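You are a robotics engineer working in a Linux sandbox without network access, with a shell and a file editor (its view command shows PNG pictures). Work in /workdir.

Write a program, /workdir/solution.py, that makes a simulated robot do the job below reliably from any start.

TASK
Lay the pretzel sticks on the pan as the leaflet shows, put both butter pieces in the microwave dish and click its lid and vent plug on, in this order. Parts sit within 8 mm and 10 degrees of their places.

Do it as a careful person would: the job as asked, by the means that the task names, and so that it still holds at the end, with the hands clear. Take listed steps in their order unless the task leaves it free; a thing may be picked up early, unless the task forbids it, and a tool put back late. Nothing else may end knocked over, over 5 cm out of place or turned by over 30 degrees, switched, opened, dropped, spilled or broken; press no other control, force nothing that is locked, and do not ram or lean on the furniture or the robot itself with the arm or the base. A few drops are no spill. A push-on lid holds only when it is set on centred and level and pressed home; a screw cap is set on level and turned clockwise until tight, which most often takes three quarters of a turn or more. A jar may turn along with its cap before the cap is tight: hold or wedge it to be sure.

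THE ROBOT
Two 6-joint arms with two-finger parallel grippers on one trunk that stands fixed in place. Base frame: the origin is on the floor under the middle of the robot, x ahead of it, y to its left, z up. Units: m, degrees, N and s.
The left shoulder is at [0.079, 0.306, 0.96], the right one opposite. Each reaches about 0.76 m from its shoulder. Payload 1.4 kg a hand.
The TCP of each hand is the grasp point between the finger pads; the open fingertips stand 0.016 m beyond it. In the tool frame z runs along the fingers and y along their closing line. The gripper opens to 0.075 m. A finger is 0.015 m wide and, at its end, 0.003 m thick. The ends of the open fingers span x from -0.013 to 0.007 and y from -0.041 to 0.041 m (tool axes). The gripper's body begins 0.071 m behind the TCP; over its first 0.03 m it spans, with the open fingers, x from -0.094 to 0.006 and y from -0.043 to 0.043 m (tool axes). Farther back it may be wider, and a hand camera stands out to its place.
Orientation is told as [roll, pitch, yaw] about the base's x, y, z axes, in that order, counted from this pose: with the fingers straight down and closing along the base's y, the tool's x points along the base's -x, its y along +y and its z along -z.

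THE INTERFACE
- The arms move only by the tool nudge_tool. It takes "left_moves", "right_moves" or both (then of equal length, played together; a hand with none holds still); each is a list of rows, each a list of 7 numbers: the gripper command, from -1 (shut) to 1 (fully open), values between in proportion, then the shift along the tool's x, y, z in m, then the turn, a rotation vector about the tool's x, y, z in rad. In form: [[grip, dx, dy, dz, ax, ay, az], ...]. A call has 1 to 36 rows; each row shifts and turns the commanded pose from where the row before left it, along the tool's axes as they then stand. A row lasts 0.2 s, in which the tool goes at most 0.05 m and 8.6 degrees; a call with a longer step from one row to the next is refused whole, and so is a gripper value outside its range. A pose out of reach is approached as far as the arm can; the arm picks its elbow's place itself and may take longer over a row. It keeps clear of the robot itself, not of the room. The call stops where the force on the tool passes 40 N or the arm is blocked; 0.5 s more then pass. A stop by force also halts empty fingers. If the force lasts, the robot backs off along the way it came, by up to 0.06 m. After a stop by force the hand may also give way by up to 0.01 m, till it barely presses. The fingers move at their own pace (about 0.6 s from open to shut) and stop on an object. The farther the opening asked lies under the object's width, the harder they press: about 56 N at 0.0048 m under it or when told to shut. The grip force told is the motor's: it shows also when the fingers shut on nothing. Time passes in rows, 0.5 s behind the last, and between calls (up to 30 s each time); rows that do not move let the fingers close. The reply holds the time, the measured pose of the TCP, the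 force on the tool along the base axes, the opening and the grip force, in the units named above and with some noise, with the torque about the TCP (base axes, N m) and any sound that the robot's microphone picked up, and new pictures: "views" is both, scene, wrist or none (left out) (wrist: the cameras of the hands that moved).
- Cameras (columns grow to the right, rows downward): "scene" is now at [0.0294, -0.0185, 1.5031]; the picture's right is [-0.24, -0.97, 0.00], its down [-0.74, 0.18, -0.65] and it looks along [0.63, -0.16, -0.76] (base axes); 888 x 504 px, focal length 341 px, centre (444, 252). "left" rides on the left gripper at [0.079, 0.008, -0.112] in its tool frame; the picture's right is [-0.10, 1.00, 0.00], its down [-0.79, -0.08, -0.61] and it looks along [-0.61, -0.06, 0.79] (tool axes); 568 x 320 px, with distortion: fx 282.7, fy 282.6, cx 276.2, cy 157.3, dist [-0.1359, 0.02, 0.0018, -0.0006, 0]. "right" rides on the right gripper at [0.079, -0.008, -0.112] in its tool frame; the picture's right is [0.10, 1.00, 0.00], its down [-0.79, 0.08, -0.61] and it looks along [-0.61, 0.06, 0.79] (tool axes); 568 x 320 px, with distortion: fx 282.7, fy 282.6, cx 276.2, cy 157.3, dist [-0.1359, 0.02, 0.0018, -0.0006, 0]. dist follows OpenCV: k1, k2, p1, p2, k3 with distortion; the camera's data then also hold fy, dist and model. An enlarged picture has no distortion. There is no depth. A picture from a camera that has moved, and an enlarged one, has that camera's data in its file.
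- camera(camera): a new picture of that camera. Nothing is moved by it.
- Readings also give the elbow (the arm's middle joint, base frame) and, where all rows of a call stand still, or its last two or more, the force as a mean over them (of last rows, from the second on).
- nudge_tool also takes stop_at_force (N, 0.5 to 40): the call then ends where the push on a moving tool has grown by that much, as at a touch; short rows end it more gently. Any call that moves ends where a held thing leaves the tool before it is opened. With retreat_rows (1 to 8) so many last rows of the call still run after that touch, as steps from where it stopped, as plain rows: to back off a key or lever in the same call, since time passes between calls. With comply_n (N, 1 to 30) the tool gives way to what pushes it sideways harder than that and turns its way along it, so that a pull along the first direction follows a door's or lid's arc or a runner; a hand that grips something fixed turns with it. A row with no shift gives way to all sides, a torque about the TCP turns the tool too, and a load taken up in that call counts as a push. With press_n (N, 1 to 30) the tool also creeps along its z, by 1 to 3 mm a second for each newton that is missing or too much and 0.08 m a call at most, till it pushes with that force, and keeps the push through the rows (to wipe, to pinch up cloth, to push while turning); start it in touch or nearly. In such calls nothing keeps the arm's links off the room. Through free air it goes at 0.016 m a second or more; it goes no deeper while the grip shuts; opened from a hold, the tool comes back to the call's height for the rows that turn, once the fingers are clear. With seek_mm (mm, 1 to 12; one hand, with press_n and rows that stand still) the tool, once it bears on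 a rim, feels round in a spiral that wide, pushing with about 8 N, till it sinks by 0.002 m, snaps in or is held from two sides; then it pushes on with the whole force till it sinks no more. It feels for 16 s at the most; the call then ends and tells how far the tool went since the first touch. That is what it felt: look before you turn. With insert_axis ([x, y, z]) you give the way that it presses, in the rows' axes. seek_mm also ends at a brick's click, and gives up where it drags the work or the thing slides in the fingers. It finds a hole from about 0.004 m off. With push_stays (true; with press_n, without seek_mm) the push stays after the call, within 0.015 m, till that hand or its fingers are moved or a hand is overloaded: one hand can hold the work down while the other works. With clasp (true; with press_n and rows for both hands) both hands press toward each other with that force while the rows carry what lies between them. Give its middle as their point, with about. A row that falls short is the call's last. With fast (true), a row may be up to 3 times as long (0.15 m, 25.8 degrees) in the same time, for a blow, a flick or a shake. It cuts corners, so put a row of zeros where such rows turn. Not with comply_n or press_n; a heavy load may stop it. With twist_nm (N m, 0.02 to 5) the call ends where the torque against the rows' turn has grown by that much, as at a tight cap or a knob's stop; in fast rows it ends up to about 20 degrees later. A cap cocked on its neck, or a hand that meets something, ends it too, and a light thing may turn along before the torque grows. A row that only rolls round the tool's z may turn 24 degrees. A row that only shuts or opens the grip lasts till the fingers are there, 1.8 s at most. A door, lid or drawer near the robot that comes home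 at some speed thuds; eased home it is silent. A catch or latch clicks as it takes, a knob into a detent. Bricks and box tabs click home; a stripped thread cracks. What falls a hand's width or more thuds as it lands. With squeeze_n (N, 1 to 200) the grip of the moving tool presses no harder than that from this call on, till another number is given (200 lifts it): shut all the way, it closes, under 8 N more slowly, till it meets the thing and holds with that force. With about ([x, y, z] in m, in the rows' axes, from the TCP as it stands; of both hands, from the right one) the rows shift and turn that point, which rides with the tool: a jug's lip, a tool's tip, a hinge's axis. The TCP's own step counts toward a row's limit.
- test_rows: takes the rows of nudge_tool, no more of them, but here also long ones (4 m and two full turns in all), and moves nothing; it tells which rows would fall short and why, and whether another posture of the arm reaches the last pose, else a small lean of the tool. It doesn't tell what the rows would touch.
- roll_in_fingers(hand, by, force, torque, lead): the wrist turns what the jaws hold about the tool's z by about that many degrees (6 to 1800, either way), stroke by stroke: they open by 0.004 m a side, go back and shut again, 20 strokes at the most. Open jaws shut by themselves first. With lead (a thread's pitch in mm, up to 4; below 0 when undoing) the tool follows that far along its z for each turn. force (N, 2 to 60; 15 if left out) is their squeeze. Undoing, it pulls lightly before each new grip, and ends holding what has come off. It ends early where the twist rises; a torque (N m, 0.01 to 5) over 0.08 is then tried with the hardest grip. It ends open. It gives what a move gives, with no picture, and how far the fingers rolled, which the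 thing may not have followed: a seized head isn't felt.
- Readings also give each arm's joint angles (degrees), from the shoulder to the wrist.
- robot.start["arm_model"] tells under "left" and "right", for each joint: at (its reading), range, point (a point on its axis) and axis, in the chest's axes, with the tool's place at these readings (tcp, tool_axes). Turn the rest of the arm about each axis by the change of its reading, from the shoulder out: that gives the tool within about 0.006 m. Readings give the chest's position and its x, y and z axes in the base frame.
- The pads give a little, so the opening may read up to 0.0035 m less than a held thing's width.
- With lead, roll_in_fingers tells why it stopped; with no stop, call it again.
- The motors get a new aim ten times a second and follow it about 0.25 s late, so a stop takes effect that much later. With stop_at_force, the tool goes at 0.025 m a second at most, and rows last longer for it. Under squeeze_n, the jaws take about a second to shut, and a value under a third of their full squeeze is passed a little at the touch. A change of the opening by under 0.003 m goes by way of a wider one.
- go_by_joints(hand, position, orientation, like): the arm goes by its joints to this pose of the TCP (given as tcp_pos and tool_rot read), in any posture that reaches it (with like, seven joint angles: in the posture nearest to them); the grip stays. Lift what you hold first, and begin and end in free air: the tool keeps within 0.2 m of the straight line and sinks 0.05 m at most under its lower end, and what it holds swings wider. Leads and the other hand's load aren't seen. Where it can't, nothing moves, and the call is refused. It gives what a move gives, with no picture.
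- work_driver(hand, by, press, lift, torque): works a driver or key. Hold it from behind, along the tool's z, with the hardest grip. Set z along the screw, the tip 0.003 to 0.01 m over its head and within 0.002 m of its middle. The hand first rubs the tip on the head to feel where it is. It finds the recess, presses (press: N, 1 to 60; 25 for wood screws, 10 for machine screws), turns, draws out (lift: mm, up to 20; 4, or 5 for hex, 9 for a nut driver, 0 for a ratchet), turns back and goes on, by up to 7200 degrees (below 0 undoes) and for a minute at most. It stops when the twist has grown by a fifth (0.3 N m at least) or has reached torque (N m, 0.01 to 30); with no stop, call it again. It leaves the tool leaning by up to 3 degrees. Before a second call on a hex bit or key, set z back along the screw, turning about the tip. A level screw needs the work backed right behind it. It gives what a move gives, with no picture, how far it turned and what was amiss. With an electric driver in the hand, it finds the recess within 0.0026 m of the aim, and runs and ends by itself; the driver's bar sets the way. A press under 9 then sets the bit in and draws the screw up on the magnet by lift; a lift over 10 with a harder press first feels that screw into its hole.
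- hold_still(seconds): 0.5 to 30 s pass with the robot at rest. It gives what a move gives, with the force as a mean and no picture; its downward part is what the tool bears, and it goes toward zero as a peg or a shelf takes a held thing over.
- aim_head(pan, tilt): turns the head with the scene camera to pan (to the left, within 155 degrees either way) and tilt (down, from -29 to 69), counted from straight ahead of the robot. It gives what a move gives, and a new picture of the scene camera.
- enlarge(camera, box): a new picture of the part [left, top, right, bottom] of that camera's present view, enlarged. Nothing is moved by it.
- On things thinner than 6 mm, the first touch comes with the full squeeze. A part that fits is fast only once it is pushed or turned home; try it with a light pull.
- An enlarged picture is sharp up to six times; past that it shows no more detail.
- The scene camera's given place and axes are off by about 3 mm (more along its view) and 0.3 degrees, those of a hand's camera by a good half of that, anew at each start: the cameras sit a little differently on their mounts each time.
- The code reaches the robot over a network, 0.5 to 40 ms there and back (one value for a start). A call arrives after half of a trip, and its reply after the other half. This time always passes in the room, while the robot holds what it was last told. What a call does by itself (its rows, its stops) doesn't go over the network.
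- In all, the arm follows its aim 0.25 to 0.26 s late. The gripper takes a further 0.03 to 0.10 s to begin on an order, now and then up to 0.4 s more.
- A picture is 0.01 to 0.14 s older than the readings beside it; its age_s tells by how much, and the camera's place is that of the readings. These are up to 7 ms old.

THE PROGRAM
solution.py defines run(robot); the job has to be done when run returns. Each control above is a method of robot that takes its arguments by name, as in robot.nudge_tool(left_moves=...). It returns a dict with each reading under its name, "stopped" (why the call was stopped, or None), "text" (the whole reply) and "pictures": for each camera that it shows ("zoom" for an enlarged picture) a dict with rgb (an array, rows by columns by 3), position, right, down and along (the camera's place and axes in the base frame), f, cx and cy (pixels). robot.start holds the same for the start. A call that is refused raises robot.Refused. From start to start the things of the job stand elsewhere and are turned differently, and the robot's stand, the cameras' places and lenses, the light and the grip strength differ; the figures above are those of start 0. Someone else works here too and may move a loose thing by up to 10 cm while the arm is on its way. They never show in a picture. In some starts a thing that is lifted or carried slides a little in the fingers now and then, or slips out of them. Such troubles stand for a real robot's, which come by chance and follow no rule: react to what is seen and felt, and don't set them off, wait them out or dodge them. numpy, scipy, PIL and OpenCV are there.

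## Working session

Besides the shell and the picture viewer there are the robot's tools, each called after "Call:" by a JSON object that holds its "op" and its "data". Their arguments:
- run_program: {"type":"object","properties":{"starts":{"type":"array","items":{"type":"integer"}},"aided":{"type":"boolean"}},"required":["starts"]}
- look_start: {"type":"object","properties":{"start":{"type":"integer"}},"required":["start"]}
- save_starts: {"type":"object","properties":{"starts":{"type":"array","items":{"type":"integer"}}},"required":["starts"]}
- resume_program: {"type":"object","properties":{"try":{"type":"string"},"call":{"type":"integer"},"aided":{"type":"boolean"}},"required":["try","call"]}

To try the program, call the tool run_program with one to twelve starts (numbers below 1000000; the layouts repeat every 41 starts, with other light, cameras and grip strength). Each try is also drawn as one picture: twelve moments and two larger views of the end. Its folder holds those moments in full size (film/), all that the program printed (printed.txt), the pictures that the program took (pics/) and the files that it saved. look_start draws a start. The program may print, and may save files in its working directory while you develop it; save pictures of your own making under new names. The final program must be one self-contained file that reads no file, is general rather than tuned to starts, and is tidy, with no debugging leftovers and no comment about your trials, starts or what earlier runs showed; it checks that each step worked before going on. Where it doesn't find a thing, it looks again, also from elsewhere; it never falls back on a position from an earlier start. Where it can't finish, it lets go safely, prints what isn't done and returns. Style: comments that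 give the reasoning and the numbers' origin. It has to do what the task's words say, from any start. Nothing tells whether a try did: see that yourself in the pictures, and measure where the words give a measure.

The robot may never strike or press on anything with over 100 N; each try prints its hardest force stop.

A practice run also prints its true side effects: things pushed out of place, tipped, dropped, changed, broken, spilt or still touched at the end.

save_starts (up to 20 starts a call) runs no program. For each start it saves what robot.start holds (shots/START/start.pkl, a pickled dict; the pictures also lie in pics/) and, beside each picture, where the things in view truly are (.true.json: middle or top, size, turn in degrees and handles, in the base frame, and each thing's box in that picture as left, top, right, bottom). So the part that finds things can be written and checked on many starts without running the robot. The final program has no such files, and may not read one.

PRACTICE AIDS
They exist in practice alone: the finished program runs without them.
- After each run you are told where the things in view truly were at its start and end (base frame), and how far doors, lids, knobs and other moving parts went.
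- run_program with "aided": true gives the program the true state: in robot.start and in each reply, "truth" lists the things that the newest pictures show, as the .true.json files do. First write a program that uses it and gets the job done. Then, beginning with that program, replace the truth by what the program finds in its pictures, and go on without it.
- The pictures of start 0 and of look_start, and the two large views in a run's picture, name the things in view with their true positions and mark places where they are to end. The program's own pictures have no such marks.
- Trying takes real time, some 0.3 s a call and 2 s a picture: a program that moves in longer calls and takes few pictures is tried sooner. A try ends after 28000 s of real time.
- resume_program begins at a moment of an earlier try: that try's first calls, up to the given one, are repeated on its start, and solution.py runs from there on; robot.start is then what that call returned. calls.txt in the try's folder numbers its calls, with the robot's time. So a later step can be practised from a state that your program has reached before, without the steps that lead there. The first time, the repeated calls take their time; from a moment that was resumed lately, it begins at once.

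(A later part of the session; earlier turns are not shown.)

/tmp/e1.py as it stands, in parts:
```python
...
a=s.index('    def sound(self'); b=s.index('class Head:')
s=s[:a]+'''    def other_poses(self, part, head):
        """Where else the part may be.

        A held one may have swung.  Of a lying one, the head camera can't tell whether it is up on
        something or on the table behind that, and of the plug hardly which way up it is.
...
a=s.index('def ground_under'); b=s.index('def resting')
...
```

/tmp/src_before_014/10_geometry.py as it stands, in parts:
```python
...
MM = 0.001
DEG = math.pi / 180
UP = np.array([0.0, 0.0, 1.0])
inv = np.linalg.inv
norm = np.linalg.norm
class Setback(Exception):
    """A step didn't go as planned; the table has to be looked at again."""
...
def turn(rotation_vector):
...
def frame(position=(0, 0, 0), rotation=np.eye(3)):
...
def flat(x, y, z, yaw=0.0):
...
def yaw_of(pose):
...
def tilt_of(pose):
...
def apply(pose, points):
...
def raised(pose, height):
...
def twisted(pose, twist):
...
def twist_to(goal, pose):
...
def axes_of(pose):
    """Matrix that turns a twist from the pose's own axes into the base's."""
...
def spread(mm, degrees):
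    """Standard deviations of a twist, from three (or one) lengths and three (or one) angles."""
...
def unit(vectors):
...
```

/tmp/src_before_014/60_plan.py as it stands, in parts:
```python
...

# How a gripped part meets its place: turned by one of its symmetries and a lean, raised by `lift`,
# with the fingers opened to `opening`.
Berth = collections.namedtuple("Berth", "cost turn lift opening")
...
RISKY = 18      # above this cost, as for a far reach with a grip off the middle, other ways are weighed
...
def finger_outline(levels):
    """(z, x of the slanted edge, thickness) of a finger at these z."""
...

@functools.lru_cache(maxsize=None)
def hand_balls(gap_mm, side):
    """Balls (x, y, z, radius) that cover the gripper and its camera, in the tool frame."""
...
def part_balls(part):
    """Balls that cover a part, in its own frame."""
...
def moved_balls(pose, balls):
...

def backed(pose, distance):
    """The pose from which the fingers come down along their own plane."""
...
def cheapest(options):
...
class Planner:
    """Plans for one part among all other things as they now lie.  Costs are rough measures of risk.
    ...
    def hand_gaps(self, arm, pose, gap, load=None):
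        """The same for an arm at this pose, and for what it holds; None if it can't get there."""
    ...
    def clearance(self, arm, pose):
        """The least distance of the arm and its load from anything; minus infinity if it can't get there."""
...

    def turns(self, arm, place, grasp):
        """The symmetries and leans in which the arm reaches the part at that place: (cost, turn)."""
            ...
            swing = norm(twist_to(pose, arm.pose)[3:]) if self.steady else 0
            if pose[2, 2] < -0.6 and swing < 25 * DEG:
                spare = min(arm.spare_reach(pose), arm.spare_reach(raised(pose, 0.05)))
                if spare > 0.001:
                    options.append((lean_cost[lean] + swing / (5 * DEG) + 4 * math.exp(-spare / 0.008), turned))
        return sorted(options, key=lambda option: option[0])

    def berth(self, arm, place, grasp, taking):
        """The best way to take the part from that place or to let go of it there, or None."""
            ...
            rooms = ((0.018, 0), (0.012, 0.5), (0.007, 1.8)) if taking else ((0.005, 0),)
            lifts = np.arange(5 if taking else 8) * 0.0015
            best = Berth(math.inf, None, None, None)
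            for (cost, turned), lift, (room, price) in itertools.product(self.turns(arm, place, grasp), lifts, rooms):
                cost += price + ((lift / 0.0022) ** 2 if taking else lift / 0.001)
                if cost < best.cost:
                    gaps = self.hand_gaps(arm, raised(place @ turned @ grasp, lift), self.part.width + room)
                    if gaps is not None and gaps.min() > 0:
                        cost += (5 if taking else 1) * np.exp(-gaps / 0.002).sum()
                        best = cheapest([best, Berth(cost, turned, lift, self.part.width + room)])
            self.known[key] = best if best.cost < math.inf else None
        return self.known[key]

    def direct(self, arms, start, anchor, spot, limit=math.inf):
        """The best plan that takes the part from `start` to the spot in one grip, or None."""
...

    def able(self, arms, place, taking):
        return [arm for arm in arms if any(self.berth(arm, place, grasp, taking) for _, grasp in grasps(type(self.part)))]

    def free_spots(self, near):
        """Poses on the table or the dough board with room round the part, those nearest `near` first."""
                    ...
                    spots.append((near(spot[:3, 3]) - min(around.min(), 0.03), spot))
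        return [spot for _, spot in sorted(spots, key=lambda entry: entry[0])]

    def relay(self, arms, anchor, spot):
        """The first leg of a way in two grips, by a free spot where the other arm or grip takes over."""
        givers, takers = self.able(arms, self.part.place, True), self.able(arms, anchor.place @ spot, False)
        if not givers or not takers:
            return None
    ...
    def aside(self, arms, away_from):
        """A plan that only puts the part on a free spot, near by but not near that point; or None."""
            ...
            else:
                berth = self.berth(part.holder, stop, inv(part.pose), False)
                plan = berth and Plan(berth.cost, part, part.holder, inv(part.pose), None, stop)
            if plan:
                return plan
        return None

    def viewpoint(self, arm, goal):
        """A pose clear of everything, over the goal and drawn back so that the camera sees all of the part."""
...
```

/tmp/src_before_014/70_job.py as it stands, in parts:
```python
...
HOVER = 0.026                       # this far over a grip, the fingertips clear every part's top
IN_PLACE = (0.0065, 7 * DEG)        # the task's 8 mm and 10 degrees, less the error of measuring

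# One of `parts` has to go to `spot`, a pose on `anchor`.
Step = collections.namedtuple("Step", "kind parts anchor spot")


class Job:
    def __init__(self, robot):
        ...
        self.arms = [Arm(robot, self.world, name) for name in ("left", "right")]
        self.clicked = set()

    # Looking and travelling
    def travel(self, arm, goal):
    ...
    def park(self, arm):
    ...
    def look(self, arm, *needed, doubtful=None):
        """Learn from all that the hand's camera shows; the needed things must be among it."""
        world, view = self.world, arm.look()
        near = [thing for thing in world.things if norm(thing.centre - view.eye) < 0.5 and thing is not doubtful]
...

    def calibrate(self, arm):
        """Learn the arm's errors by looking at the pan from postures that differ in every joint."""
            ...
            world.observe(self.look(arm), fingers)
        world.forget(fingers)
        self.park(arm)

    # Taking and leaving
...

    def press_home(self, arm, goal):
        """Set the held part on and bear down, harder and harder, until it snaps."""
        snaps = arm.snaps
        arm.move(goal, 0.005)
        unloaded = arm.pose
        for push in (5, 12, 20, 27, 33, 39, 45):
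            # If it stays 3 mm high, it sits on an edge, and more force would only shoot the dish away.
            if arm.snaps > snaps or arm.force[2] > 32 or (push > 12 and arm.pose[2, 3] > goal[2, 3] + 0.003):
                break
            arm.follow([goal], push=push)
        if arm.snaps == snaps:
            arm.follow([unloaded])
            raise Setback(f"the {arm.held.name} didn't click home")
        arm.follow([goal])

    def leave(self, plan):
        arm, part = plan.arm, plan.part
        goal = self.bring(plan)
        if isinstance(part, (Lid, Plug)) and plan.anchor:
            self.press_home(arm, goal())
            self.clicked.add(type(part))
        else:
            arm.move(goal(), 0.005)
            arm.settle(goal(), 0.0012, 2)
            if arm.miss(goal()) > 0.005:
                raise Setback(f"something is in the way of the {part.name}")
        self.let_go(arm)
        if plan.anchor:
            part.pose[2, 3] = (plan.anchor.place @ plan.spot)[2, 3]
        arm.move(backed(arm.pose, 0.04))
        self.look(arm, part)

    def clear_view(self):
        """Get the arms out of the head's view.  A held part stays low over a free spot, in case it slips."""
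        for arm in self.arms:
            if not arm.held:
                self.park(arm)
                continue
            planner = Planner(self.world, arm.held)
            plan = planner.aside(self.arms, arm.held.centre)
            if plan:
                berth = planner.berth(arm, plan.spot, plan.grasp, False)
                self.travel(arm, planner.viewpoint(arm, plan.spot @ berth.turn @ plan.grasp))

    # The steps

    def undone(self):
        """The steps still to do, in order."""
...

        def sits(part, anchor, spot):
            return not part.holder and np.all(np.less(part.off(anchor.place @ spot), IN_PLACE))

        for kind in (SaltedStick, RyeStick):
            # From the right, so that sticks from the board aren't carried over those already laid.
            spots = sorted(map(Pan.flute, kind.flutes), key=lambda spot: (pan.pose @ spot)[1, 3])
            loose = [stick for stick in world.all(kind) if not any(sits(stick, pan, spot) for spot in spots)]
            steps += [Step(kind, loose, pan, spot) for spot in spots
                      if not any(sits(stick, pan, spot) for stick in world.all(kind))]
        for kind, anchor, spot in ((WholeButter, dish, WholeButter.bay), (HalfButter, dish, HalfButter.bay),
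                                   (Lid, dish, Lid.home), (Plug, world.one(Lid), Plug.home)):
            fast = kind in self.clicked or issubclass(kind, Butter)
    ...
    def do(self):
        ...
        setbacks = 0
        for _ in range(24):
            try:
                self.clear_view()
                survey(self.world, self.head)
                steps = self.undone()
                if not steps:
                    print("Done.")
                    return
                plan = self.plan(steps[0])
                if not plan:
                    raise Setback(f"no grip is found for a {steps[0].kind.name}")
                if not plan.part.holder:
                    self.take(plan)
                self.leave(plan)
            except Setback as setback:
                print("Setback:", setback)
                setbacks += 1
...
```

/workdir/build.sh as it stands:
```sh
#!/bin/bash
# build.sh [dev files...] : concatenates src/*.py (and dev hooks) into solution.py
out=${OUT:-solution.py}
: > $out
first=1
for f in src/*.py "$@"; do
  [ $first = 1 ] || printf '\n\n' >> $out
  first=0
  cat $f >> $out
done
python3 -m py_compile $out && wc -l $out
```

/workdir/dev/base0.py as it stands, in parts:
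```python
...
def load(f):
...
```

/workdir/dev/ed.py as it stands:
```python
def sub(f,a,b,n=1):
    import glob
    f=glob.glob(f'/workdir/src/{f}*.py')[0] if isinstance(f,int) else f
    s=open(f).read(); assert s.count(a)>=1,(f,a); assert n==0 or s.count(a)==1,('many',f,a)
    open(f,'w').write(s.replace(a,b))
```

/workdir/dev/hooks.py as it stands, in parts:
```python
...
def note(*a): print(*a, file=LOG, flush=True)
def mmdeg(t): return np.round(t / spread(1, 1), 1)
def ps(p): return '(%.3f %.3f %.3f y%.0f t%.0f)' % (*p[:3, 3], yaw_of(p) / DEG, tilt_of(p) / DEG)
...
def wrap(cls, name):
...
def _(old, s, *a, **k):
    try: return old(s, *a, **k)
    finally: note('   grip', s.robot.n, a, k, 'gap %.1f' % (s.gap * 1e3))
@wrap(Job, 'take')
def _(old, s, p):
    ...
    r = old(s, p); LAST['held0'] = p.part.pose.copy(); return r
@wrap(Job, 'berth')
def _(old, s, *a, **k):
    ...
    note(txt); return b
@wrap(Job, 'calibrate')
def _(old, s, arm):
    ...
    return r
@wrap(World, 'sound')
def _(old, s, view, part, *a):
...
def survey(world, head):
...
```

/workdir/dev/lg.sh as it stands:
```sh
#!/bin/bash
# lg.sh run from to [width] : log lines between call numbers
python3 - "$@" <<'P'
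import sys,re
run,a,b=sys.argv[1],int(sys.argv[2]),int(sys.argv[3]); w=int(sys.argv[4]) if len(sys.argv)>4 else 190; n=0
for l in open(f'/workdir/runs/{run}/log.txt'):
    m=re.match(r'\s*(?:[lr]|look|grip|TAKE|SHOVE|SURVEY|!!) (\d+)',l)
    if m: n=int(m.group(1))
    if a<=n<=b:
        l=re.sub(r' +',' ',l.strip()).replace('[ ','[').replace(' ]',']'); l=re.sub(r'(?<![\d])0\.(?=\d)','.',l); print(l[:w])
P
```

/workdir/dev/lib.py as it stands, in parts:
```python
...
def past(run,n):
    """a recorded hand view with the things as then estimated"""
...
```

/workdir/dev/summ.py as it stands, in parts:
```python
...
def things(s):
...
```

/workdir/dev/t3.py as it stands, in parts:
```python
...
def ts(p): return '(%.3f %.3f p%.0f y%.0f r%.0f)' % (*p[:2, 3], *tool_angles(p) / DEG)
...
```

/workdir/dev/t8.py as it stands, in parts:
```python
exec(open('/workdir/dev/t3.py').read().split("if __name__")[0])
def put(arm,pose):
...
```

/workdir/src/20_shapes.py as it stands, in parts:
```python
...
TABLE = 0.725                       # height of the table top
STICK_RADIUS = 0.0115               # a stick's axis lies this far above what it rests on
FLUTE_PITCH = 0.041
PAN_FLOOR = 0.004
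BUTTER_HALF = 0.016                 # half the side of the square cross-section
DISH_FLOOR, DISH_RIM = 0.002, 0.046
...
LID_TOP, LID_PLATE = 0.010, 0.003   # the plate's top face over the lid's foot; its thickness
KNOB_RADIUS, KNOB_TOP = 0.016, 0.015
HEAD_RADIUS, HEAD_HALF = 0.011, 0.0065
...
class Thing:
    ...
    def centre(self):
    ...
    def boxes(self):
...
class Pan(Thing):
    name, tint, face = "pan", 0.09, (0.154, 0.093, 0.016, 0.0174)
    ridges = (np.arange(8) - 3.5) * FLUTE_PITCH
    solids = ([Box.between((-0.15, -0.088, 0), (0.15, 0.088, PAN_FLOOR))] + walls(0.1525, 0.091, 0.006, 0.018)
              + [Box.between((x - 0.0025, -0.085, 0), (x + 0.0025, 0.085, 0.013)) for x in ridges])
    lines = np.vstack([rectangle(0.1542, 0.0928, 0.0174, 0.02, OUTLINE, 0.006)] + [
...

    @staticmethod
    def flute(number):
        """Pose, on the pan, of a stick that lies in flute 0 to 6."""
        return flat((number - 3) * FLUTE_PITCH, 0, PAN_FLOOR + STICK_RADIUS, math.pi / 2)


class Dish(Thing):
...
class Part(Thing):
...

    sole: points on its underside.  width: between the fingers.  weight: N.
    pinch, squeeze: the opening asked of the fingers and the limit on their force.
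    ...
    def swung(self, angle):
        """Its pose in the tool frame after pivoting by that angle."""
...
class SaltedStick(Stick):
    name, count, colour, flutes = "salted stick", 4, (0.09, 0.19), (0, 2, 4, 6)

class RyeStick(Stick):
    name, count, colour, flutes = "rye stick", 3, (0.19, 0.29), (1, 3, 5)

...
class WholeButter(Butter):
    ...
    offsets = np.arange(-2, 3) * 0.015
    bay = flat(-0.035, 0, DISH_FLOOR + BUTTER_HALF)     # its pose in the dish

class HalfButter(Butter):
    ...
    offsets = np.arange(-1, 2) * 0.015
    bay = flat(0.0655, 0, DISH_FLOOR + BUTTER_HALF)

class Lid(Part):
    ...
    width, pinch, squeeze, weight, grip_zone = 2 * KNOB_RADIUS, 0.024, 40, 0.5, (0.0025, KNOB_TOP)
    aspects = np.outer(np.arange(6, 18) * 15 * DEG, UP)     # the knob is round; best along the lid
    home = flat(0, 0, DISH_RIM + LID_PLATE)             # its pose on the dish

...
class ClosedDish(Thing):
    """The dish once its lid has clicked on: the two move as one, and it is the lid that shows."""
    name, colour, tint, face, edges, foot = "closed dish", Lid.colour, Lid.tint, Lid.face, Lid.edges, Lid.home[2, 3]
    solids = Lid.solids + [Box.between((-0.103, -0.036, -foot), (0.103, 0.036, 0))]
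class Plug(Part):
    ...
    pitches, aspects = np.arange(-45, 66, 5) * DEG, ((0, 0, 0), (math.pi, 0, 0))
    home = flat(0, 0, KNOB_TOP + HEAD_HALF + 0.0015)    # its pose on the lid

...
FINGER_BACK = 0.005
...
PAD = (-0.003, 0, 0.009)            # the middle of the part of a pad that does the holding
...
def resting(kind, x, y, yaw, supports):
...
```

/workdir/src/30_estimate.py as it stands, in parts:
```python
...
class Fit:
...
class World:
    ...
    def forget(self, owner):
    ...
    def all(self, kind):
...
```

```bash
cd /workdir && cat > /tmp/e2.py <<'E'
exec(open('/workdir/dev/ed.py').read())
sub(20,"aspects = np.outer(np.arange(6, 18) * 15 * DEG, UP)     # the knob is round; best along the lid","aspects = np.outer(np.arange(12) * 15 * DEG, UP)    # the knob is round")
s=open('/workdir/src/60_plan.py').read()
def between(a,b,new):
    global s
    i=s.index(a); j=s.index(b,i) if b else len(s); s=s[:i]+new+s[j:]
between('# How a gripped part','RISKY =','''class Berth(collections.namedtuple("Berth", "cost turn grasp lift opening")):
    """How the hand meets a part's place: turned by one of the part's symmetries and a lean, at
    `grasp` in the part's frame, raised by `lift`, with the fingers opened to `opening`."""

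    def at(self, place):
        return raised(place @ self.turn @ self.grasp, self.lift)


# A part's way to `spot`, a pose on the thing `anchor` (None: in the base frame).
Plan = collections.namedtuple("Plan", "cost part arm grasp anchor spot")
# A push with both fingertips, which start at `grasp` in the part's frame and go by `shift`.
Shove = collections.namedtuple("Shove", "cost part arm grasp opening shift")
''')
between('@functools.lru_cache(maxsize=None)\ndef grasps','def backed','''def pad_reach(pitch, depth):
    """For a pitched hand: how far the TCP is over the lowest corner, and how far ahead of it the
    points of a pad are that lie within `depth` of that corner's height."""
    pad = [(x, 0, z) for z, slant, _ in finger_outline(np.arange(16, -20, -1) * MM) for x in np.arange(FINGER_BACK, slant, -MM)]
    ahead, _, heights = apply(tool_pose((0, 0, 0), pitch), pad).T
    return -heights.min(), ahead[heights < heights.min() + depth]


def pitch_cost(pitch):
    return ((pitch - 15 * DEG) / (20 * DEG)) ** 2       # at 15 degrees the hand's weight takes up the wrist's play


@functools.lru_cache(maxsize=None)
def grasps(kind):
    """The ways to grip a kind of part, best first: (cost, tool pose in its frame)."""
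    (low, high), options = kind.grip_zone, []
    for pitch, offset, aspect in itertools.product(kind.pitches, kind.offsets, kind.aspects):
        rise, ahead = pad_reach(pitch, high - low)
        grasp = frame(rotation=turn(aspect)) @ tool_pose((offset - ahead.mean(), 0, low + rise), pitch)
        # Gripped off its middle, a part may swing; the lid had better tip about its long axis than its short one.
        swing = abs(math.cos(aspect[2])) if kind is Lid else np.interp(abs(offset), (0, 0.015, 0.03, 0.045), (0, 4, 7, 12))
        options.append((pitch_cost(pitch) + swing, grasp))
    return sorted(options, key=lambda option: option[0])


''')
s=s.replace('''            if pose[2, 2] < -0.6 and swing < 25 * DEG:
                spare = min(arm.spare_reach(pose), arm.spare_reach(raised(pose, 0.05)))
                if spare > 0.001:
                    options.append((lean_cost[lean] + swing / (5 * DEG) + 4 * math.exp(-spare / 0.008), turned))
''','''            if pose[2, 2] < -0.4 and swing < 25 * DEG:
                options.append((lean_cost[lean] + swing / (5 * DEG) + self.strain(arm, pose), turned))
''')
s=s.replace('''    def turns(self''','''    def strain(self, arm, pose):
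        """The cost of working at this pose: near the end of the arm's reach, or where it went wrong before."""
        spare = arm.spare_reach(pose)
        spare = spare and min(spare, arm.spare_reach(raised(pose, 0.04)))
        if spare < 0.0008:
            return math.inf
        return 4 * math.exp(-spare / 0.008) + sum(4 * math.exp(-norm(twist_to(pose, mishap) / spread(15, 12)) ** 2)
                                                  for mishap in self.world.mishaps)

    def turns(self''')
s=s.replace('''            lifts = np.arange(5 if taking else 8) * 0.0015
            best = Berth(math.inf, None, None, None)
            for (cost, turned), lift, (room, price) in itertools.product(self.turns(arm, place, grasp), lifts, rooms):
                cost += price + ((lift / 0.0022) ** 2 if taking else lift / 0.001)
                if cost < best.cost:
                    gaps = self.hand_gaps(arm, raised(place @ turned @ grasp, lift), self.part.width + room)
                    if gaps is not None and gaps.min() > 0:
                        cost += (5 if taking else 1) * np.exp(-gaps / 0.002).sum()
                        best = cheapest([best, Berth(cost, turned, lift, self.part.width + room)])
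            self.known[key] = best if best.cost < math.inf else None
        return self.known[key]
''','''            lifts = np.arange(0, 0.78 * np.ptp(self.part.grip_zone) if taking else 0.011, 0.0015)
            self.known[key], limit = None, math.inf
            for (cost, turned), lift, (room, price) in itertools.product(self.turns(arm, place, grasp), lifts, rooms):
                cost += price + ((lift / 0.0022) ** 2 if taking else lift / 0.001)
                berth = Berth(cost, turned, grasp, lift, self.part.width + room)
                gaps = self.hand_gaps(arm, berth.at(place), berth.opening) if cost < limit else None
                if gaps is not None and gaps.min() > 0:
                    cost += (5 if taking else 1) * np.exp(-gaps / 0.002).sum()
                    if cost < limit:
                        self.known[key], limit = berth._replace(cost=cost), cost
        return self.known[key]

    def landing(self, place, rigid):
        """The best berth for the held part.  Unless it must go on `rigid`, the ground may pivot it between the pads."""
        part, best = self.part, None
        for angle in [0] if rigid else sorted(part.swings, key=abs):
            grasp = inv(part.swung(angle))
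            cost = pitch_cost(tool_angles(grasp)[0]) + 0.4 * math.sqrt(abs(angle) / DEG)
            berth = (not best or cost < best.cost) and self.berth(part.holder, place, grasp, False)
            best = cheapest([best, berth and berth._replace(cost=berth.cost + cost)])
        return best
''')
between('    def able(','    def free_spots','''    def ease(self, arms, place, taking, limit=math.inf):
        """The least cost of taking the part from that place or leaving it there, or `limit` if that is less."""
        for (cost, grasp), arm in itertools.product(grasps(type(self.part)), arms):
            berth = cost < limit and self.berth(arm, place, grasp, taking)
            limit = min(limit, cost + berth.cost) if berth else limit
        return limit

''')
s=s.replace('''        givers, takers = self.able(arms, self.part.place, True), self.able(arms, anchor.place @ spot, False)
''','''        givers = [arm for arm in arms if self.ease([arm], self.part.place, True) < math.inf]
        takers = [arm for arm in arms if self.ease([arm], anchor.place @ spot, False) < math.inf]
''')
s=s.replace('''        return [spot for _, spot in sorted(spots, key=lambda entry: entry[0])]
''','''        spots = [spot for _, spot in sorted(spots, key=lambda entry: entry[0])]
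        if kind is Plug and tilt_of(self.part.place) > 45 * DEG:    # on the table, the hand can't pitch enough to stand it up
            return [raised(spot, -0.004) @ frame(rotation=turn((0, tilt * DEG, 0))) for spot in spots for tilt in (-100, 100)]
        return spots
''')
between('''                berth = self.berth(part.holder, stop''','            if plan:','''                berth = self.landing(stop, False)
                plan = berth and berth.cost < RISKY and Plan(berth.cost, part, part.holder, berth.grasp, None, stop)
''')
between('    def viewpoint(',None,'''    def pushes(self, arms, heading, distance):
        """The ways to push the part by that distance along its x (heading 0, 2) or y (1, 3)."""
        part, (ahead, across) = self.part, np.roll(self.part.face[:2], heading)
        level = flat(*part.centre, yaw_of(part.place) + heading * math.pi / 2)
        shift, opening = distance * level[:3, 0], 0.7 * across
        for arm, pitch, way in itertools.product(arms, np.arange(-20, 41, 10) * DEG, (1, -1)):
            for lift in np.arange(0.004, 2 * part.foot - 0.005, 0.003):
                rise, reach = pad_reach(pitch, 2 * part.foot - lift)
                start = level @ tool_pose((-ahead - 0.005 - (way * reach).max(), 0, rise + lift - part.foot), pitch, math.pi * (way < 0))
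                poses = [frame(share * shift) @ start for share in np.linspace(0, 1, 2 + int(distance / 0.02))]
                cost = pitch_cost(pitch) + (lift / 0.007) ** 2 + self.strain(arm, start) + self.strain(arm, poses[-1])
                if cost == math.inf:
                    break
                gaps = [self.hand_gaps(arm, pose, opening) for pose in poses]
                if all(gap is not None for gap in gaps) and np.min(gaps) > 0.0005:
                    cost += 5 * np.exp(-np.min(gaps, 0) / 0.002).sum()
                    yield Shove(cost, part, arm, inv(part.place) @ start, opening, shift * (1 + 0.005 / distance))

    def shove(self, arms):
        """A push that makes a hemmed-in part so much easier to take that it is worth while, or None."""
        part, table = self.part, self.world.fixed[0]
        supports = supports_among([thing for thing in self.world.things if thing is not part], self.world)
        balls = part_balls(part)
        touching = np.minimum(self.gaps(moved_balls(part.place, balls)), 0)
        best, limit = None, self.ease(arms, part.place, True)
        for heading in range(4):
            for distance in np.arange(0.015, 0.13, 0.015):
                x, y, _ = apply(flat(*part.centre, yaw_of(part.place) + heading * math.pi / 2), (distance, 0, 0))
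                result = frame((x, y, part.centre[2]), part.place[:3, :3])
                if table.distance((x - 0.03, y + 0.04, TABLE)) > MM or np.any(self.gaps(moved_balls(result, balls)) < touching - 0.003):
                    break
                if not isinstance(part, Plug):
                    result = resting(type(part), x, y, yaw_of(result), supports)
                cost = 4 + 30 * distance
                cost += self.ease(arms, result, True, limit - cost)
                push = cost < limit - 1 and cheapest(self.pushes(arms, heading, distance))
                if push and cost + push.cost < limit:
                    limit = cost + push.cost
                    best = push._replace(cost=limit)
        return best

    def viewpoint(self, arm, goal):
        """A pose clear of everything, over the goal and drawn back so that the camera sees all of the part."""
        back, least = unit(goal[:3, 0] * (1, 1, 0)), max(0.045, arm.held.hang if arm.held else 0)
        inward = unit((arm.seat[:3, 3] - goal[:3, 3]) * (1, 1, 0))
        shifts = [share * back for share in ((0, 0.015) if arm.held else (0.04, 0.02, 0))] + [0.04 * inward]
        poses = [frame(height * UP + shift) @ goal for height in least + np.arange(3) * 0.015 for shift in shifts]
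        pose = max(poses, key=lambda pose: min(self.clearance(arm, pose), 0.014))
        if self.clearance(arm, pose) < 0:
            raise Setback(f"the {arm.name} arm can't get over its goal")
        return pose

    def way(self, arm, goal):
        """Corner poses of a way to the goal: up, across and down, no higher than the obstacles ask.

        Across, it goes straight, or bends to keep within a range of distances from the shoulder.
        """
        def within(pose, near, far):
            offset = (pose[:3, 3] - arm.seat[:3, 3]) * (1, 1, 0)
            return frame(unit(offset) * np.clip(norm(offset), near, far) - offset) @ pose

        start, best, limit = arm.pose, None, math.inf
        # A part is carried so high that it would clear the sticks on the board even if it swung.
        floor = 0.04 + arm.held.foot + arm.held.hang if arm.held else 0
        for height, (near, far), slant in itertools.product(np.unique(np.maximum((0, 0.075, 0.1, 0.14, 0.2), floor)),
                                                            ((0, 1), (0.28, 1), (0.28, 0.52), (0.28, 0.42)), (0, 0.7)):
            rises = [max(0, TABLE + height - pose[2, 3]) for pose in (start, goal)]
            first, last = (within(raised(pose, rise), 0, norm(pose[:2, 3] - arm.seat[:2, 3]) - slant * rise)
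                           for pose, rise in zip((start, goal), rises))
            corners = [start, first, *(within(between(first, last, share), near, far) for share in (0.2, 0.5, 0.8)), last, goal]
            cost = 3 * slant + 10 * sum(norm(b[:3, 3] - a[:3, 3]) for a, b in zip(corners, corners[1:]))
            for pose in arm.route(corners, 0.02):
                if cost < limit:
                    cost += 5 * math.exp(-max(self.clearance(arm, pose), -0.015) / 0.006)
            if cost < limit:
                best, limit = corners, cost
        return best
''')
open('/workdir/src/60_plan.py','w').write(s)

s=open('/workdir/src/70_job.py').read()
s=s.replace('''
# One of `parts`''','''PATIENCE = 12                       # rounds without a step gained, after which the job is given up

# One of `parts`''')
s=s.replace('''class Job:''','''def sits(part, anchor, spot):
    return not part.holder and np.all(np.less(part.off(anchor.place @ spot), IN_PLACE))


def clicks_on(part, anchor):
    return anchor is not None and isinstance(part, (Lid, Plug))


class Job:''')
s=s.replace("        self.clicked = set()\n","        self.uncalibrated = list(self.arms)\n")
between('''        world, view = self.world, arm.look()''','    def calibrate','''        world, view, doubtful = self.world, arm.look(), doubtful or arm.held
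        near = [thing for thing in world.things if norm(thing.centre - view.eye) < 0.5 and thing is not doubtful]
        shown = [thing for thing in sorted(near, key=lambda thing: thing.roughness[1]) if world.observe(view, thing)]
        if doubtful:
            world.reconsider(view, doubtful, self.head)
            shown += [doubtful] * world.observe(view, doubtful)
        for thing in needed:
            if thing not in shown:
                world.lose(thing)
                raise Setback(f"the {thing.name} is not where it was expected")
        return view

    def search(self, kind):
        """Look for a thing that the head doesn't find with the hands' cameras, all along the table."""
        for arm, stations in zip(self.arms, ((0.15, 0.4), (0.9, 0.65))):
            for station in stations * (not arm.held):
                pose = tool_pose((*(self.world.corner + (0.05, -station)), TABLE + 0.16), -10 * DEG)
                while arm.spare_reach(pose) < 0.005 and norm(pose[:2, 3] - arm.seat[:2, 3]) > 0.3:
                    pose[:2, 3] -= 0.02 * unit(pose[:2, 3] - arm.seat[:2, 3])
                self.travel(arm, pose)
                if spot_missing(self.world, self.look(arm), kind):
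                    return
        self.world.lost = [thing for thing in self.world.lost if not isinstance(thing, kind)]   # doubted finds count again
        raise Setback(f"no {kind.name} is to be seen")

''')
s=s.replace('''        world.forget(fingers)
''','''        world.forget(fingers)
        self.uncalibrated.remove(arm)
''')
between('    def berth(self','    def press_home','''    def close_in(self, arm, part, goal):
        """From the viewpoint down to the goal, which is a function of the estimates."""
        arm.move(backed(goal(), HOVER), 0.02)
        self.look(arm, part)
        arm.settle(backed(goal(), HOVER - 0.003), 0.0015, 3)
        arm.move(goal(), 0.008)
        arm.settle(goal(), 0.0015, 2)
        if arm.miss(goal()) > 0.004:
            raise Setback(f"the fingers didn't get down beside the {part.name}")

    def take(self, plan):
        """Pick the part up, unless from near it turns out to be in its place already."""
        world, arm, part = self.world, plan.arm, plan.part
        planned = Planner(world, part).berth(arm, part.place, plan.grasp, True)
        self.attempt, arm.opening = planned.at(part.place), FULL_GAP
        self.travel(arm, Planner(world).viewpoint(arm, self.attempt))
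        self.look(arm, part, doubtful=part)
        if plan.anchor and not clicks_on(part, plan.anchor) and sits(part, plan.anchor, plan.spot):
            return
        berth = Planner(world, part, steady=True).berth(arm, part.place, plan.grasp, True)
        if not berth or berth.cost > planned.cost + 5:
            self.attempt = None
            raise Setback(f"from near, the grip planned for the {part.name} looks poor")
        arm.opening = berth.opening
        self.close_in(arm, part, lambda: berth.at(part.place))
        arm.grip(part.pinch, squeeze_n=part.squeeze)
        if not arm.presses or arm.gap > 1.15 * part.width:
            arm.grip(berth.opening)
            arm.move(backed(arm.pose, HOVER))
            world.lose(part)
            raise Setback(f"the fingers missed the {part.name}")
        # The pads square and centre the part; along them it stays where it was.
        ideal = inv(plan.grasp)
        off = twist_to(inv(arm.pose) @ part.place @ berth.turn, ideal)
        part.pose, part.holder, arm.held = twisted(ideal, off * (1, 0, 1, 0, 1, 0)), arm, part
        world.enter(part, spread((1, 0.5, 0.7), 1))
        arm.snaps = 0
        arm.move(backed(arm.pose, HOVER))
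        self.look(arm)              # if it has swung in the fingers, the way must allow for that

    def shove(self, plan):
        arm, part = plan.arm, plan.part
        self.attempt, arm.opening = part.place @ plan.grasp, FULL_GAP
        over = frame((part.centre - self.attempt[:3, 3]) * (0.7, 0.7, 0)) @ self.attempt
        before = part.place
        self.travel(arm, Planner(self.world).viewpoint(arm, over if arm.spare_reach(over) > 0.003 else self.attempt))
        self.look(arm, part, doubtful=part)
        if part.off(before)[0] > 0.006:
            self.attempt = None
            raise Setback(f"from near, the {part.name} lies otherwise than planned for")
        arm.opening = plan.opening
        self.close_in(arm, part, lambda: part.place @ plan.grasp)
        # In short legs, so as to stop before the push grows if the part jams.
        start, legs = part.place @ plan.grasp, math.ceil(norm(plan.shift) / 0.012)
        for leg in range(1, legs + 1):
            goal = frame(plan.shift * leg / legs) @ start
            arm.move(goal, 0.006)
            if arm.miss(goal) > 0.007:
                break
        part.pose = frame((arm.pose - start)[:3, 3] * (1, 1, 0) - 0.005 * unit(plan.shift)) @ part.pose
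        self.world.enter(part, spread((5, 5, 1), (2, 2, 6)))
        self.world.mishaps.append(start)        # if it has to be shoved again, then in another way
        back = frame(-0.005 * unit(plan.shift)) @ arm.pose
        arm.follow(arm.route([arm.pose, back, backed(back, 0.045)], 0.012))
        self.look(arm, part)

    def let_go(self, arm):
        part = arm.held
        part.pose, part.holder, arm.held = part.place, None, None
        self.world.enter(part, spread(3, 3))
        arm.grip(part.width + 0.005)

''')
between('''        snaps = arm.snaps
''','    def clear_view','''        arm.move(goal, 0.005)
        for push in (5, 12, 20, 27, 33, 39, 45):
            # If it stays 3 mm high, it sits on an edge, and more force would only shoot the dish away.
            if arm.snaps or arm.force[2] > 32 or (push > 12 and arm.pose[2, 3] > goal[2, 3] + 0.003):
                break
            arm.follow([goal], push=push)
        arm.follow([goal])
        if not arm.snaps:
            arm.move(raised(goal, HOVER))
            raise Setback(f"the {arm.held.name} didn't click home")

    def leave(self, plan):
        """Carry the held part to its spot, set it down or click it on, and check that it is there."""
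        world, arm, part = self.world, plan.arm, plan.part
        clicks, anchors = clicks_on(part, plan.anchor), [plan.anchor] * bool(plan.anchor)

        def place():
            return plan.anchor.place @ plan.spot if plan.anchor else plan.spot

        def descent(steady=True):
            """The tool's poses from the part's first touch on, and the part's pose in the hand at the end.

            A part that has swung is set on its lower end and laid down round that.
            """
            berth = Planner(world, part, steady).landing(place(), clicks)
            if not berth:
                raise Setback(f"there is no room for the fingers at the {part.name}'s place")
            goal, level = berth.at(place()), inv(berth.grasp)
            angle = twist_to(level, part.pose)[4]
            end = min(((s * part.face[0], 0, -part.foot) for s in (-1, 1)), key=lambda end: apply(goal @ part.pose, end)[2])
            return [goal @ frame(apply(level, end) - apply(part.swung(share * angle), end))
                    for share in np.linspace(1, 0, 1 + round(abs(angle) / (4 * DEG)))[::-1]], level

        def over(height):
            return raised(poses[-1], poses[0][2, 3] - poses[-1][2, 3] + height)

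        poses, _ = descent(steady=False)
        self.attempt = poses[-1]
        self.travel(arm, Planner(world, part).viewpoint(arm, over(0), part.hang - over(0)[2, 3] + poses[-1][2, 3]))
        self.look(arm, *anchors)
        poses, _ = descent()
        if arm.spare_reach(over(0.04)):
            arm.settle(over(0.04), 0.005, 2)
        arm.move(over(0.016))
        self.look(arm, *anchors)
        poses, level = descent()
        arm.settle(over(0.013), 0.001, 4)
        if clicks:
            self.press_home(arm, poses[-1])
        else:
            arm.follow(arm.route([arm.pose] + poses, 0.005))
            arm.settle(poses[-1], 0.0012, 2)
            if arm.miss(poses[-1]) > 0.005:
                raise Setback(f"something is in the way of the {part.name}")
        part.pose = level
        self.let_go(arm)
        part.pose[2, 3] = place()[2, 3]
        arm.move(backed(arm.pose, 0.04))
        self.look(arm, *[part] * (not clicks))
        if clicks and sits(part, plan.anchor, plan.spot):
            world.fasten(part)

''')
between('''            if plan:
                berth = planner.berth''','    # The steps','''            if plan:
                self.travel(arm, planner.viewpoint(arm, planner.landing(plan.spot, False).at(plan.spot), arm.held.hang))

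''')
between('''    def undone(self):''',None,'''    def next_step(self):
        """The first step that is not done, or None."""
        world = self.world
        for kind, base in ((SaltedStick, Pan), (RyeStick, Pan), (WholeButter, Dish), (HalfButter, Dish),
                           (Lid, Dish), (Plug, ClosedDish)):
            if kind not in world.kinds:
                continue
            if not world.all(base):
                return Step(base, [], None, None)
            anchor, parts = world.one(base), world.all(kind)
            # From the right, so that sticks from the board aren't carried over those already laid.
            spots = sorted(kind.spots, key=lambda spot: (anchor.pose @ spot)[1, 3])
            placed = [part for part in parts if not clicks_on(part, anchor) and any(sits(part, anchor, spot) for spot in spots)]
            for spot in spots:
                if not any(sits(part, anchor, spot) for part in placed):
                    return Step(kind, [part for part in parts if part not in placed], anchor, spot)
        return None

    def plan(self, step):
        """The next transfer or shove towards that step, or None."""
        world, place = self.world, step.anchor.place @ step.spot
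        room = moved_balls(place, part_balls(step.kind))
        blockers = [part for part in world.all(Part) if not part.holder
                    and min((box.distance(room[:, :3]) - room[:, 3]).min() for box in part.boxes()) < -0.003]
        for arm in self.arms:
            if arm.held:
                planner = Planner(world, arm.held)
                berth = arm.held in step.parts and not blockers and planner.landing(place, clicks_on(arm.held, step.anchor))
                if berth and berth.cost < RISKY:
                    return Plan(0, arm.held, arm, berth.grasp, step.anchor, step.spot)
                return planner.aside(self.arms, place[:3, 3])
        if len(blockers) > 1 or (blockers and blockers[0] not in step.parts):
            planner = Planner(world, max(blockers, key=lambda part: part.centre[2]))
            return planner.aside(self.arms, place[:3, 3]) or planner.shove(self.arms)
        planners = [Planner(world, part) for part in blockers or step.parts]
        plan = cheapest(planner.direct(self.arms, planner.part.place, step.anchor, step.spot) for planner in planners)
        for planner in planners:
            if not plan or plan.cost > RISKY:
                plan = cheapest([plan, planner.relay(self.arms, step.anchor, step.spot)])
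        if plan and plan.cost < RISKY:
            return plan
        return cheapest(planner.shove(self.arms) for planner in planners if not plan or planner.part is plan.part) or plan

    def advance(self):
        """Do one thing towards the first step that is not done.  Tells whether there was one."""
        if self.uncalibrated:
            survey(self.world, self.head)
        while self.uncalibrated and self.world.all(Pan):
            self.calibrate(self.uncalibrated[0])
        self.clear_view()
        survey(self.world, self.head)
        step = self.next_step()
        if not step:
            return False
        self.rounds[step.kind, str(step.spot)] += 1
        if not step.parts:
            self.search(step.kind)
            return True
        plan = self.plan(step)
        if not plan:
            raise Setback(f"no way is found to put a {step.kind.name} in its place")
        if isinstance(plan, Shove):
            self.shove(plan)
        elif not plan.part.holder:
            self.take(plan)
        if plan.part.holder:
            self.leave(plan)
        return True

    def wind_up(self):
        """Put down what the hands still hold, and take them away."""
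        for arm in self.arms:
            plan = arm.held and Planner(self.world, arm.held).aside(self.arms, arm.held.centre)
            if plan:
                self.leave(plan)
            elif arm.held:
                self.let_go(arm)
            self.park(arm)

    def do(self):
        for arm in self.arms:
            arm.move(arm.park, 0.045)
        self.head.aim(0, 58)
        for _ in range(5 * PATIENCE):
            try:
                self.attempt = None
                if max(self.rounds.values(), default=0) >= PATIENCE or not self.advance():
                    break
            except (Setback, self.robot.Refused) as setback:
                print("Setback:", setback)
                if self.attempt is not None:
                    self.world.mishaps.append(self.attempt)
        for _ in range(3):
            try:
                self.wind_up()
                break
            except (Setback, self.robot.Refused) as setback:
                print("Setback:", setback)
        step = self.next_step()
        print(f"Not done: the {step.kind.name}, and all that comes after it." if step else "All done.")


def run(robot):
    Job(robot).do()
''')
s=s.replace('''        self.uncalibrated = list(self.arms)
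''','''        self.uncalibrated = list(self.arms)
        self.rounds = collections.Counter()     # how many were spent on each step
        self.attempt = None                     # the tool's pose for the grip, shove or landing under way
''')
open('/workdir/src/70_job.py','w').write(s)
sub(60,'''    def viewpoint(self, arm, goal):''','''    def viewpoint(self, arm, goal, least=0.0):''')
sub(60,"max(0.045, arm.held.hang if arm.held else 0)","max(0.045, least)")
sub(20,'''    name, count, colour, flutes = "salted stick", 4, (0.09, 0.19), (0, 2, 4, 6)''','''    name, count, colour, spots = "salted stick", 4, (0.09, 0.19), Pan.flutes[0::2]''')
sub(20,'''    name, count, colour, flutes = "rye stick", 3, (0.19, 0.29), (1, 3, 5)''','''    name, count, colour, spots = "rye stick", 3, (0.19, 0.29), Pan.flutes[1::2]''')
sub(20,'''
    @staticmethod
    def flute(number):
        """Pose, on the pan, of a stick that lies in flute 0 to 6."""
        return flat((number - 3) * FLUTE_PITCH, 0, PAN_FLOOR + STICK_RADIUS, math.pi / 2)
''','')
sub(20,'''    ridges = (np.arange(8) - 3.5) * FLUTE_PITCH
''','''    ridges = (np.arange(8) - 3.5) * FLUTE_PITCH
    flutes = [flat(x + FLUTE_PITCH / 2, 0, PAN_FLOOR + STICK_RADIUS, math.pi / 2) for x in ridges[:-1]]
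''')
sub(20,"    bay = flat(-0.035, 0, DISH_FLOOR + BUTTER_HALF)     # its pose in the dish","    spots = [flat(-0.035, 0, DISH_FLOOR + BUTTER_HALF)]")
sub(20,"    bay = flat(0.0655, 0, DISH_FLOOR + BUTTER_HALF)","    spots = [flat(0.0655, 0, DISH_FLOOR + BUTTER_HALF)]")
sub(20,"    home = flat(0, 0, DISH_RIM + LID_PLATE)             # its pose on the dish","    spots = [flat(0, 0, DISH_RIM + LID_PLATE)]")
sub(20,"    home = flat(0, 0, KNOB_TOP + HEAD_HALF + 0.0015)    # its pose on the lid","    spots = [flat(0, 0, KNOB_TOP + HEAD_HALF + 0.0015)]")
sub(20,"Lid.home[2, 3]","DISH_RIM + LID_PLATE")
sub(30,"Plug.home","Plug.spots[0]")
sub(20,'''    sole: points on its''','''    spots: where the leaflets show it, as poses on the pan, dish or lid.
    sole: points on its''')
# dev hooks
h='/workdir/dev/hooks.py'
s=open(h).read()
between("@wrap(Job, 'berth')","@wrap(Job, 'calibrate')",'''@wrap(Job, 'shove')
def _(old, s, p):
    note('SHOVE', s.robot.n, p.part.name, ps(p.part.place), p.arm.name, 'cost %.1f' % p.cost, ts(p.part.place @ p.grasp), 'by', p.shift * 1e3); return old(s, p)
@wrap(Job, 'leave')
def _(old, s, p):
    note('LEAVE', s.robot.n, p.part.name, p.anchor and p.anchor.name, ps(p.spot), 'pivot %.0f' % (p.part.pivot * 1e3)); old(s, p)
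    note('   left at', mmdeg(twist_to(p.part.place, p.anchor.place @ p.spot if p.anchor else p.spot))[:3])
@wrap(Planner, 'landing')
def _(old, s, *a, **k):
    b = old(s, *a, **k)
    if b and s.steady: note('   berth c%.1f lean %.0f lift %.1f swing %.0f' % (b.cost, tilt_of(b.turn) / DEG, b.lift * 1e3, twist_to(inv(b.grasp), s.part.pose)[4] / DEG))
    return b
''')
s=s.replace("@wrap(World, 'sound')","@wrap(World, 'reconsider')").replace("'gap %.1f' % (s.gap * 1e3))\n@wrap(Job, 'take')","'gap %.1f' % (s.gap * 1e3), REC[-1][3].get(s.name + '_gripper_force'))\n@wrap(Job, 'take')")
open(h,'w').write(s)
sub('/workdir/dev/lg.sh','TAKE|','TAKE|LEAVE|')
E
python3 /tmp/e2.py && python3 - <<'E'
s=open('/workdir/dev/t3.py').read()
s=s[:s.index("      skip=0")]+'''      for _ in range(24):
        step=job.next_step()
        if not step: break
        nm=step.kind.__name__[0]; p=step.parts and job.plan(step)
        if not p:
            out.append(nm+':NONE%s'%[x.centre[:2].round(2) for x in step.parts])
            if not step.parts: job.world.things.append(step.kind(np.eye(4))); step.parts.append(job.world.things[-1])
            p=Plan(0,step.parts[0],job.arms[0],None,step.anchor,step.spot)
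        elif type(p).__name__=='Shove':
            out.append('%s%s%.0f>shove%s'%(nm,p.arm.name[0],p.cost,(p.shift[:2]*1e3).round())); p.part.pose=frame(p.shift-.005*unit(p.shift))@p.part.pose; continue
        else: out.append('%s%s%.0f%s%s'%(nm,p.arm.name[0],p.cost,'*'*round(abs(apply(p.grasp,PAD)[0])/.015),'' if p.anchor else '>'))
        p.part.pose=p.anchor.place@p.spot if p.anchor else p.spot
        if clicks_on(p.part,p.anchor): job.world.fasten(p.part)
    except Setback as e: out.append(str(e))
    print(s,*out,'%.0fs'%(time.time()-t0),flush=True)
'''
open('/workdir/dev/t3.py','w').write(s)
E
(python3 dev/t3.py 14 5 30 3 & python3 dev/t3.py 25 28 17 6; wait) 2>&1 | tail -30
```

```text
14 Sl10 Sl8 Sl8 Sl8 Rr8 Rl8 Rl17>shove[-110.   -0.] Rl8 Wr0 Hr12* Lr0 Pr2 80s
25 Sr8 Sl8 Sl8 Sl8 Rl9 Rl8 Rl19 Wr0 Hr6 Lr0 Pr4 127s
28 Sr8 Sl8 Sl8 Sl23>shove[20.  0.] Sl18 Rl9 Rl8 Rl8 Wr0 Hr0 Lr0 Pr0 49s
5 Sl14 Sl9 Sl8 Sl15>shove[20.  1.] Sl10 Rr8 Rl9 Rl9 Wr0 Hr0 Lr0 Pr0 139s
17 Sr9 Sr12 Sl8 Sl8 Rl16 Rl10 Rl20 Wr0 Hr1 Lr0 Pr0 67s
30 Sl10> Sr9 Sl11> Sr10 Sl11 Sl10 Rl10> Rr9 Rl14 Rl10 Wr2 Hr2 Lr3 Pr0 40s
6 Sl10> Sr9 Sl12 Sl9 Sl9 Rl16 Rl10 Rl8 Wr0 Hr1 Lr1 Pr0 18s
3 Sr7 Sl9 Sl8 Sl8 Rr9 Rl8 Rl8 Wr0 Hr0 Lr0 Pr0 14s
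```

```bash
cd /workdir && cat > /tmp/e3.py <<'E'
exec(open('/workdir/dev/ed.py').read())
sub(70,'''        if arm.spare_reach(over(0.04)):
            arm.settle(over(0.04), 0.005, 2)
''','''        above = over(min(0.06, arm.pose[2, 3] - poses[0][2, 3]))
        if arm.spare_reach(above):
            arm.settle(above, 0.004, 2)
''')
sub(60,'''                cost = 4 + 30 * distance
                cost += self.ease(arms, result, True, limit - cost)
                push = cost < limit - 1 and cheapest(self.pushes(arms, heading, distance))
''','''                cost = 3 + 20 * distance
                worth = min(limit - cost - 1, 0.7 * RISKY)
                ease = self.ease(arms, result, True, worth)
                push, cost = ease < worth and cheapest(self.pushes(arms, heading, distance)), cost + ease
''')
E
python3 /tmp/e3.py; cat > /tmp/c.py <<'E'
exec(open('/workdir/dev/lib.py').read())
for run,n in (('013_start44',63),('013_start44',61),('013_start71',392),('013_start55',278),('013_start71',96),('013_start71',152)):
    try: v,T=past(run,n)
    except Exception as e: print(run,n,'none'); continue
    t=[t for t in T if t.was_held][0]; t.pose=inv(v.camera.pose)@t.pose; t.holder=v.camera
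    slack=axes_of(v.camera.pose)*np.hypot(SLID/2,spread(.7,1)); o=[]
    for a in t.swings:
        f=Fit(v,t,v.camera.pose@t.swung(a),slack@slack.T); o.append('%d:%d/%.2f/t%d'%(round(a/DEG),f.seen,f.quality,tilt_of(f.pose)/DEG))
    R,V=pickle.load(open(f'runs/{run}/rec.pkl','rb')); tr=min([r for r in R if r[0]==n][0][3]['truth'],key=lambda x:norm(x['centre']-t.centre))
    print(run,n,'true',tr['tilt'],'pivot %.0f'%(t.pivot*1e3),*o)
E
python3 /tmp/c.py; ./build.sh dev/hooks.py
```

```text
013_start44 63 true 44 pivot -13 -84:27/0.14/t84 -72:27/0.10/t72 -60:27/0.10/t60 -48:27/0.10/t48 -36:27/0.10/t36 -24:31/0.08/t24 -12:38/0.10/t11 0:37/0.17/t1 12:33/0.24/t13 24:38/0.11/t22 36:29/0.28/t38 48:39/0.65/t45 60:36/0.38/t59 72:37/0.22/t71 84:38/0.13/t83
013_start44 61 true 0 pivot -13 -84:27/0.19/t84 -72:27/0.13/t71 -60:29/0.14/t58 -48:27/0.13/t47 -36:27/0.16/t35 -24:31/0.17/t23 -12:41/0.19/t8 0:38/0.35/t0 12:36/0.21/t5 24:32/0.15/t22 36:24/0.10/t39 48:33/0.21/t46 60:36/0.18/t61 72:37/0.18/t72 84:39/0.11/t84
013_start71 392 true 5 pivot 1 -30:29/0.38/t29 -20:48/0.43/t22 -10:46/0.38/t6 0:53/0.41/t4 10:53/0.40/t4 20:47/0.14/t19 30:38/0.09/t30
013_start55 278 true 1 pivot 1 -30:27/0.20/t28 -20:43/0.41/t12 -10:50/0.24/t2 0:47/0.23/t1 10:45/0.29/t1 20:45/0.12/t22 30:38/0.11/t30
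013_start71 96 true 16 pivot -12 -84:29/0.19/t84 -72:29/0.17/t72 -60:29/0.16/t60 -48:29/0.18/t49 -36:33/0.15/t37 -24:42/0.21/t25 -12:36/0.38/t18 0:39/0.51/t15 12:41/0.35/t18 24:28/0.12/t29 36:37/0.26/t38 48:38/0.39/t52 60:36/0.35/t58 72:39/0.19/t72 84:39/0.15/t84
013_start71 152 true 27 pivot -27 -84:23/0.17/t82 -72:23/0.15/t70 -60:23/0.16/t58 -48:23/0.16/t46 -36:27/0.17/t33 -24:33/0.16/t22 -12:36/0.17/t11 0:31/0.41/t2 12:34/0.28/t10 24:39/0.10/t24 36:49/0.29/t34 48:49/0.15/t49 60:53/0.12/t59 72:51/0.08/t73 84:43/0.11/t85
2217 solution.py
```

```bash
cd /workdir && python3 dev/mont.py /tmp/m2.jpg 2 600 runs/013_start55/v278.jpg runs/013_start71/v152.jpg; dev/lg.sh 013_start71 140 152 150 | grep -v "^l .* n[12] "
```

```text
r 140 n18 (.555 -.059 .799 p37 y5 r-12) miss [.7 -.3 .6 .5 .2 -.1] F [-4.5 -3.8 .4] gap 75.0
look 141 d [.2 -.1 -.5 0. -0. -0.] | Pan 233/.78/.5, Lid 144/.45/.8, Dish 71/.90/1.4, SS 68/.59/1.2, SS 58/.39/1.9, RS 20/.28/1.0, SS 76/.35/.9
berth c6.1 lean 8 lift 1.5 open 44
r 142 n4 (.596 -.052 .779 p37 y5 r-12) miss [-2.7 3.6 -3.8 0. .1 .3] F [-8. -5.5 .7] gap 51.2
look 143 d [-.3 -.5 -.6 -0. .1 .1] | Pan 181/.75/1.2, Lid 111/.36/1.3, Dish 33/.87/1.7, SS 76/.38/1.7, SS 76/.63/2.9, SS 65/.41/1.4
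r 144 n2 (.596 -.052 .776 p37 y5 r-12) miss [-.8 .1 .8 -0. .2 .3] F [-3.5 -1.2 .4] gap 45.0
r 145 n5 (.596 -.056 .754 p37 y5 r-12) miss [.8 2.7 4.2 .2 -.3 .1] F [-.8 .1 1.5] gap 45.0
r 146 n2 (.596 -.056 .754 p37 y5 r-12) miss [1.3 1.2 -1.3 .4 -.6 0.] F [2.3 2.7 1.1] gap 45.0
r 147 n1 (.596 -.056 .754 p37 y5 r-12) miss [.4 .8 .3 .1 -.1 .1] F [-5.3 -3. .5] gap 45.0
grip 148 (0,) {'squeeze_n': 7} gap 20.1
r 149 n3 (.600 -.049 .784 p38 y5 r-12) miss [-1.5 -2.3 -1.7 -.2 .3 -.3] F [0. -.1 -2.9] gap 20.1
look 150 d [-1.1 1.2 -.4 -0. .1 0.] | Pan 188/.80/2.0, Lid 115/.52/1.2, Dish 32/.90/1.0, SS 32/.60/4.3, SS 76/.58/1.3, SS 76/.45/.8 | held [-5.4 0. 12
berth c2.7 lean 0 lift 1.5 open 32
r 151 n4 (.603 -.062 .801 p41 y1 r-0) miss [-5.2 -4.1 -6.6 -.7 1.3 0.] F [2. 2. -3.5] gap 20.1
look 152 d [-1.3 1.2 -.8 -0. .1 0.] | Pan 186/.81/2.0, Lid 95/.62/1.0, Dish 30/.93/.7, SS 32/.52/2.8, SS 76/.43/4.4, SS 76/.39/3.3 | held [-.5 -0. -.1
berth c3.4 lean 0 lift 1.5 open 32
```

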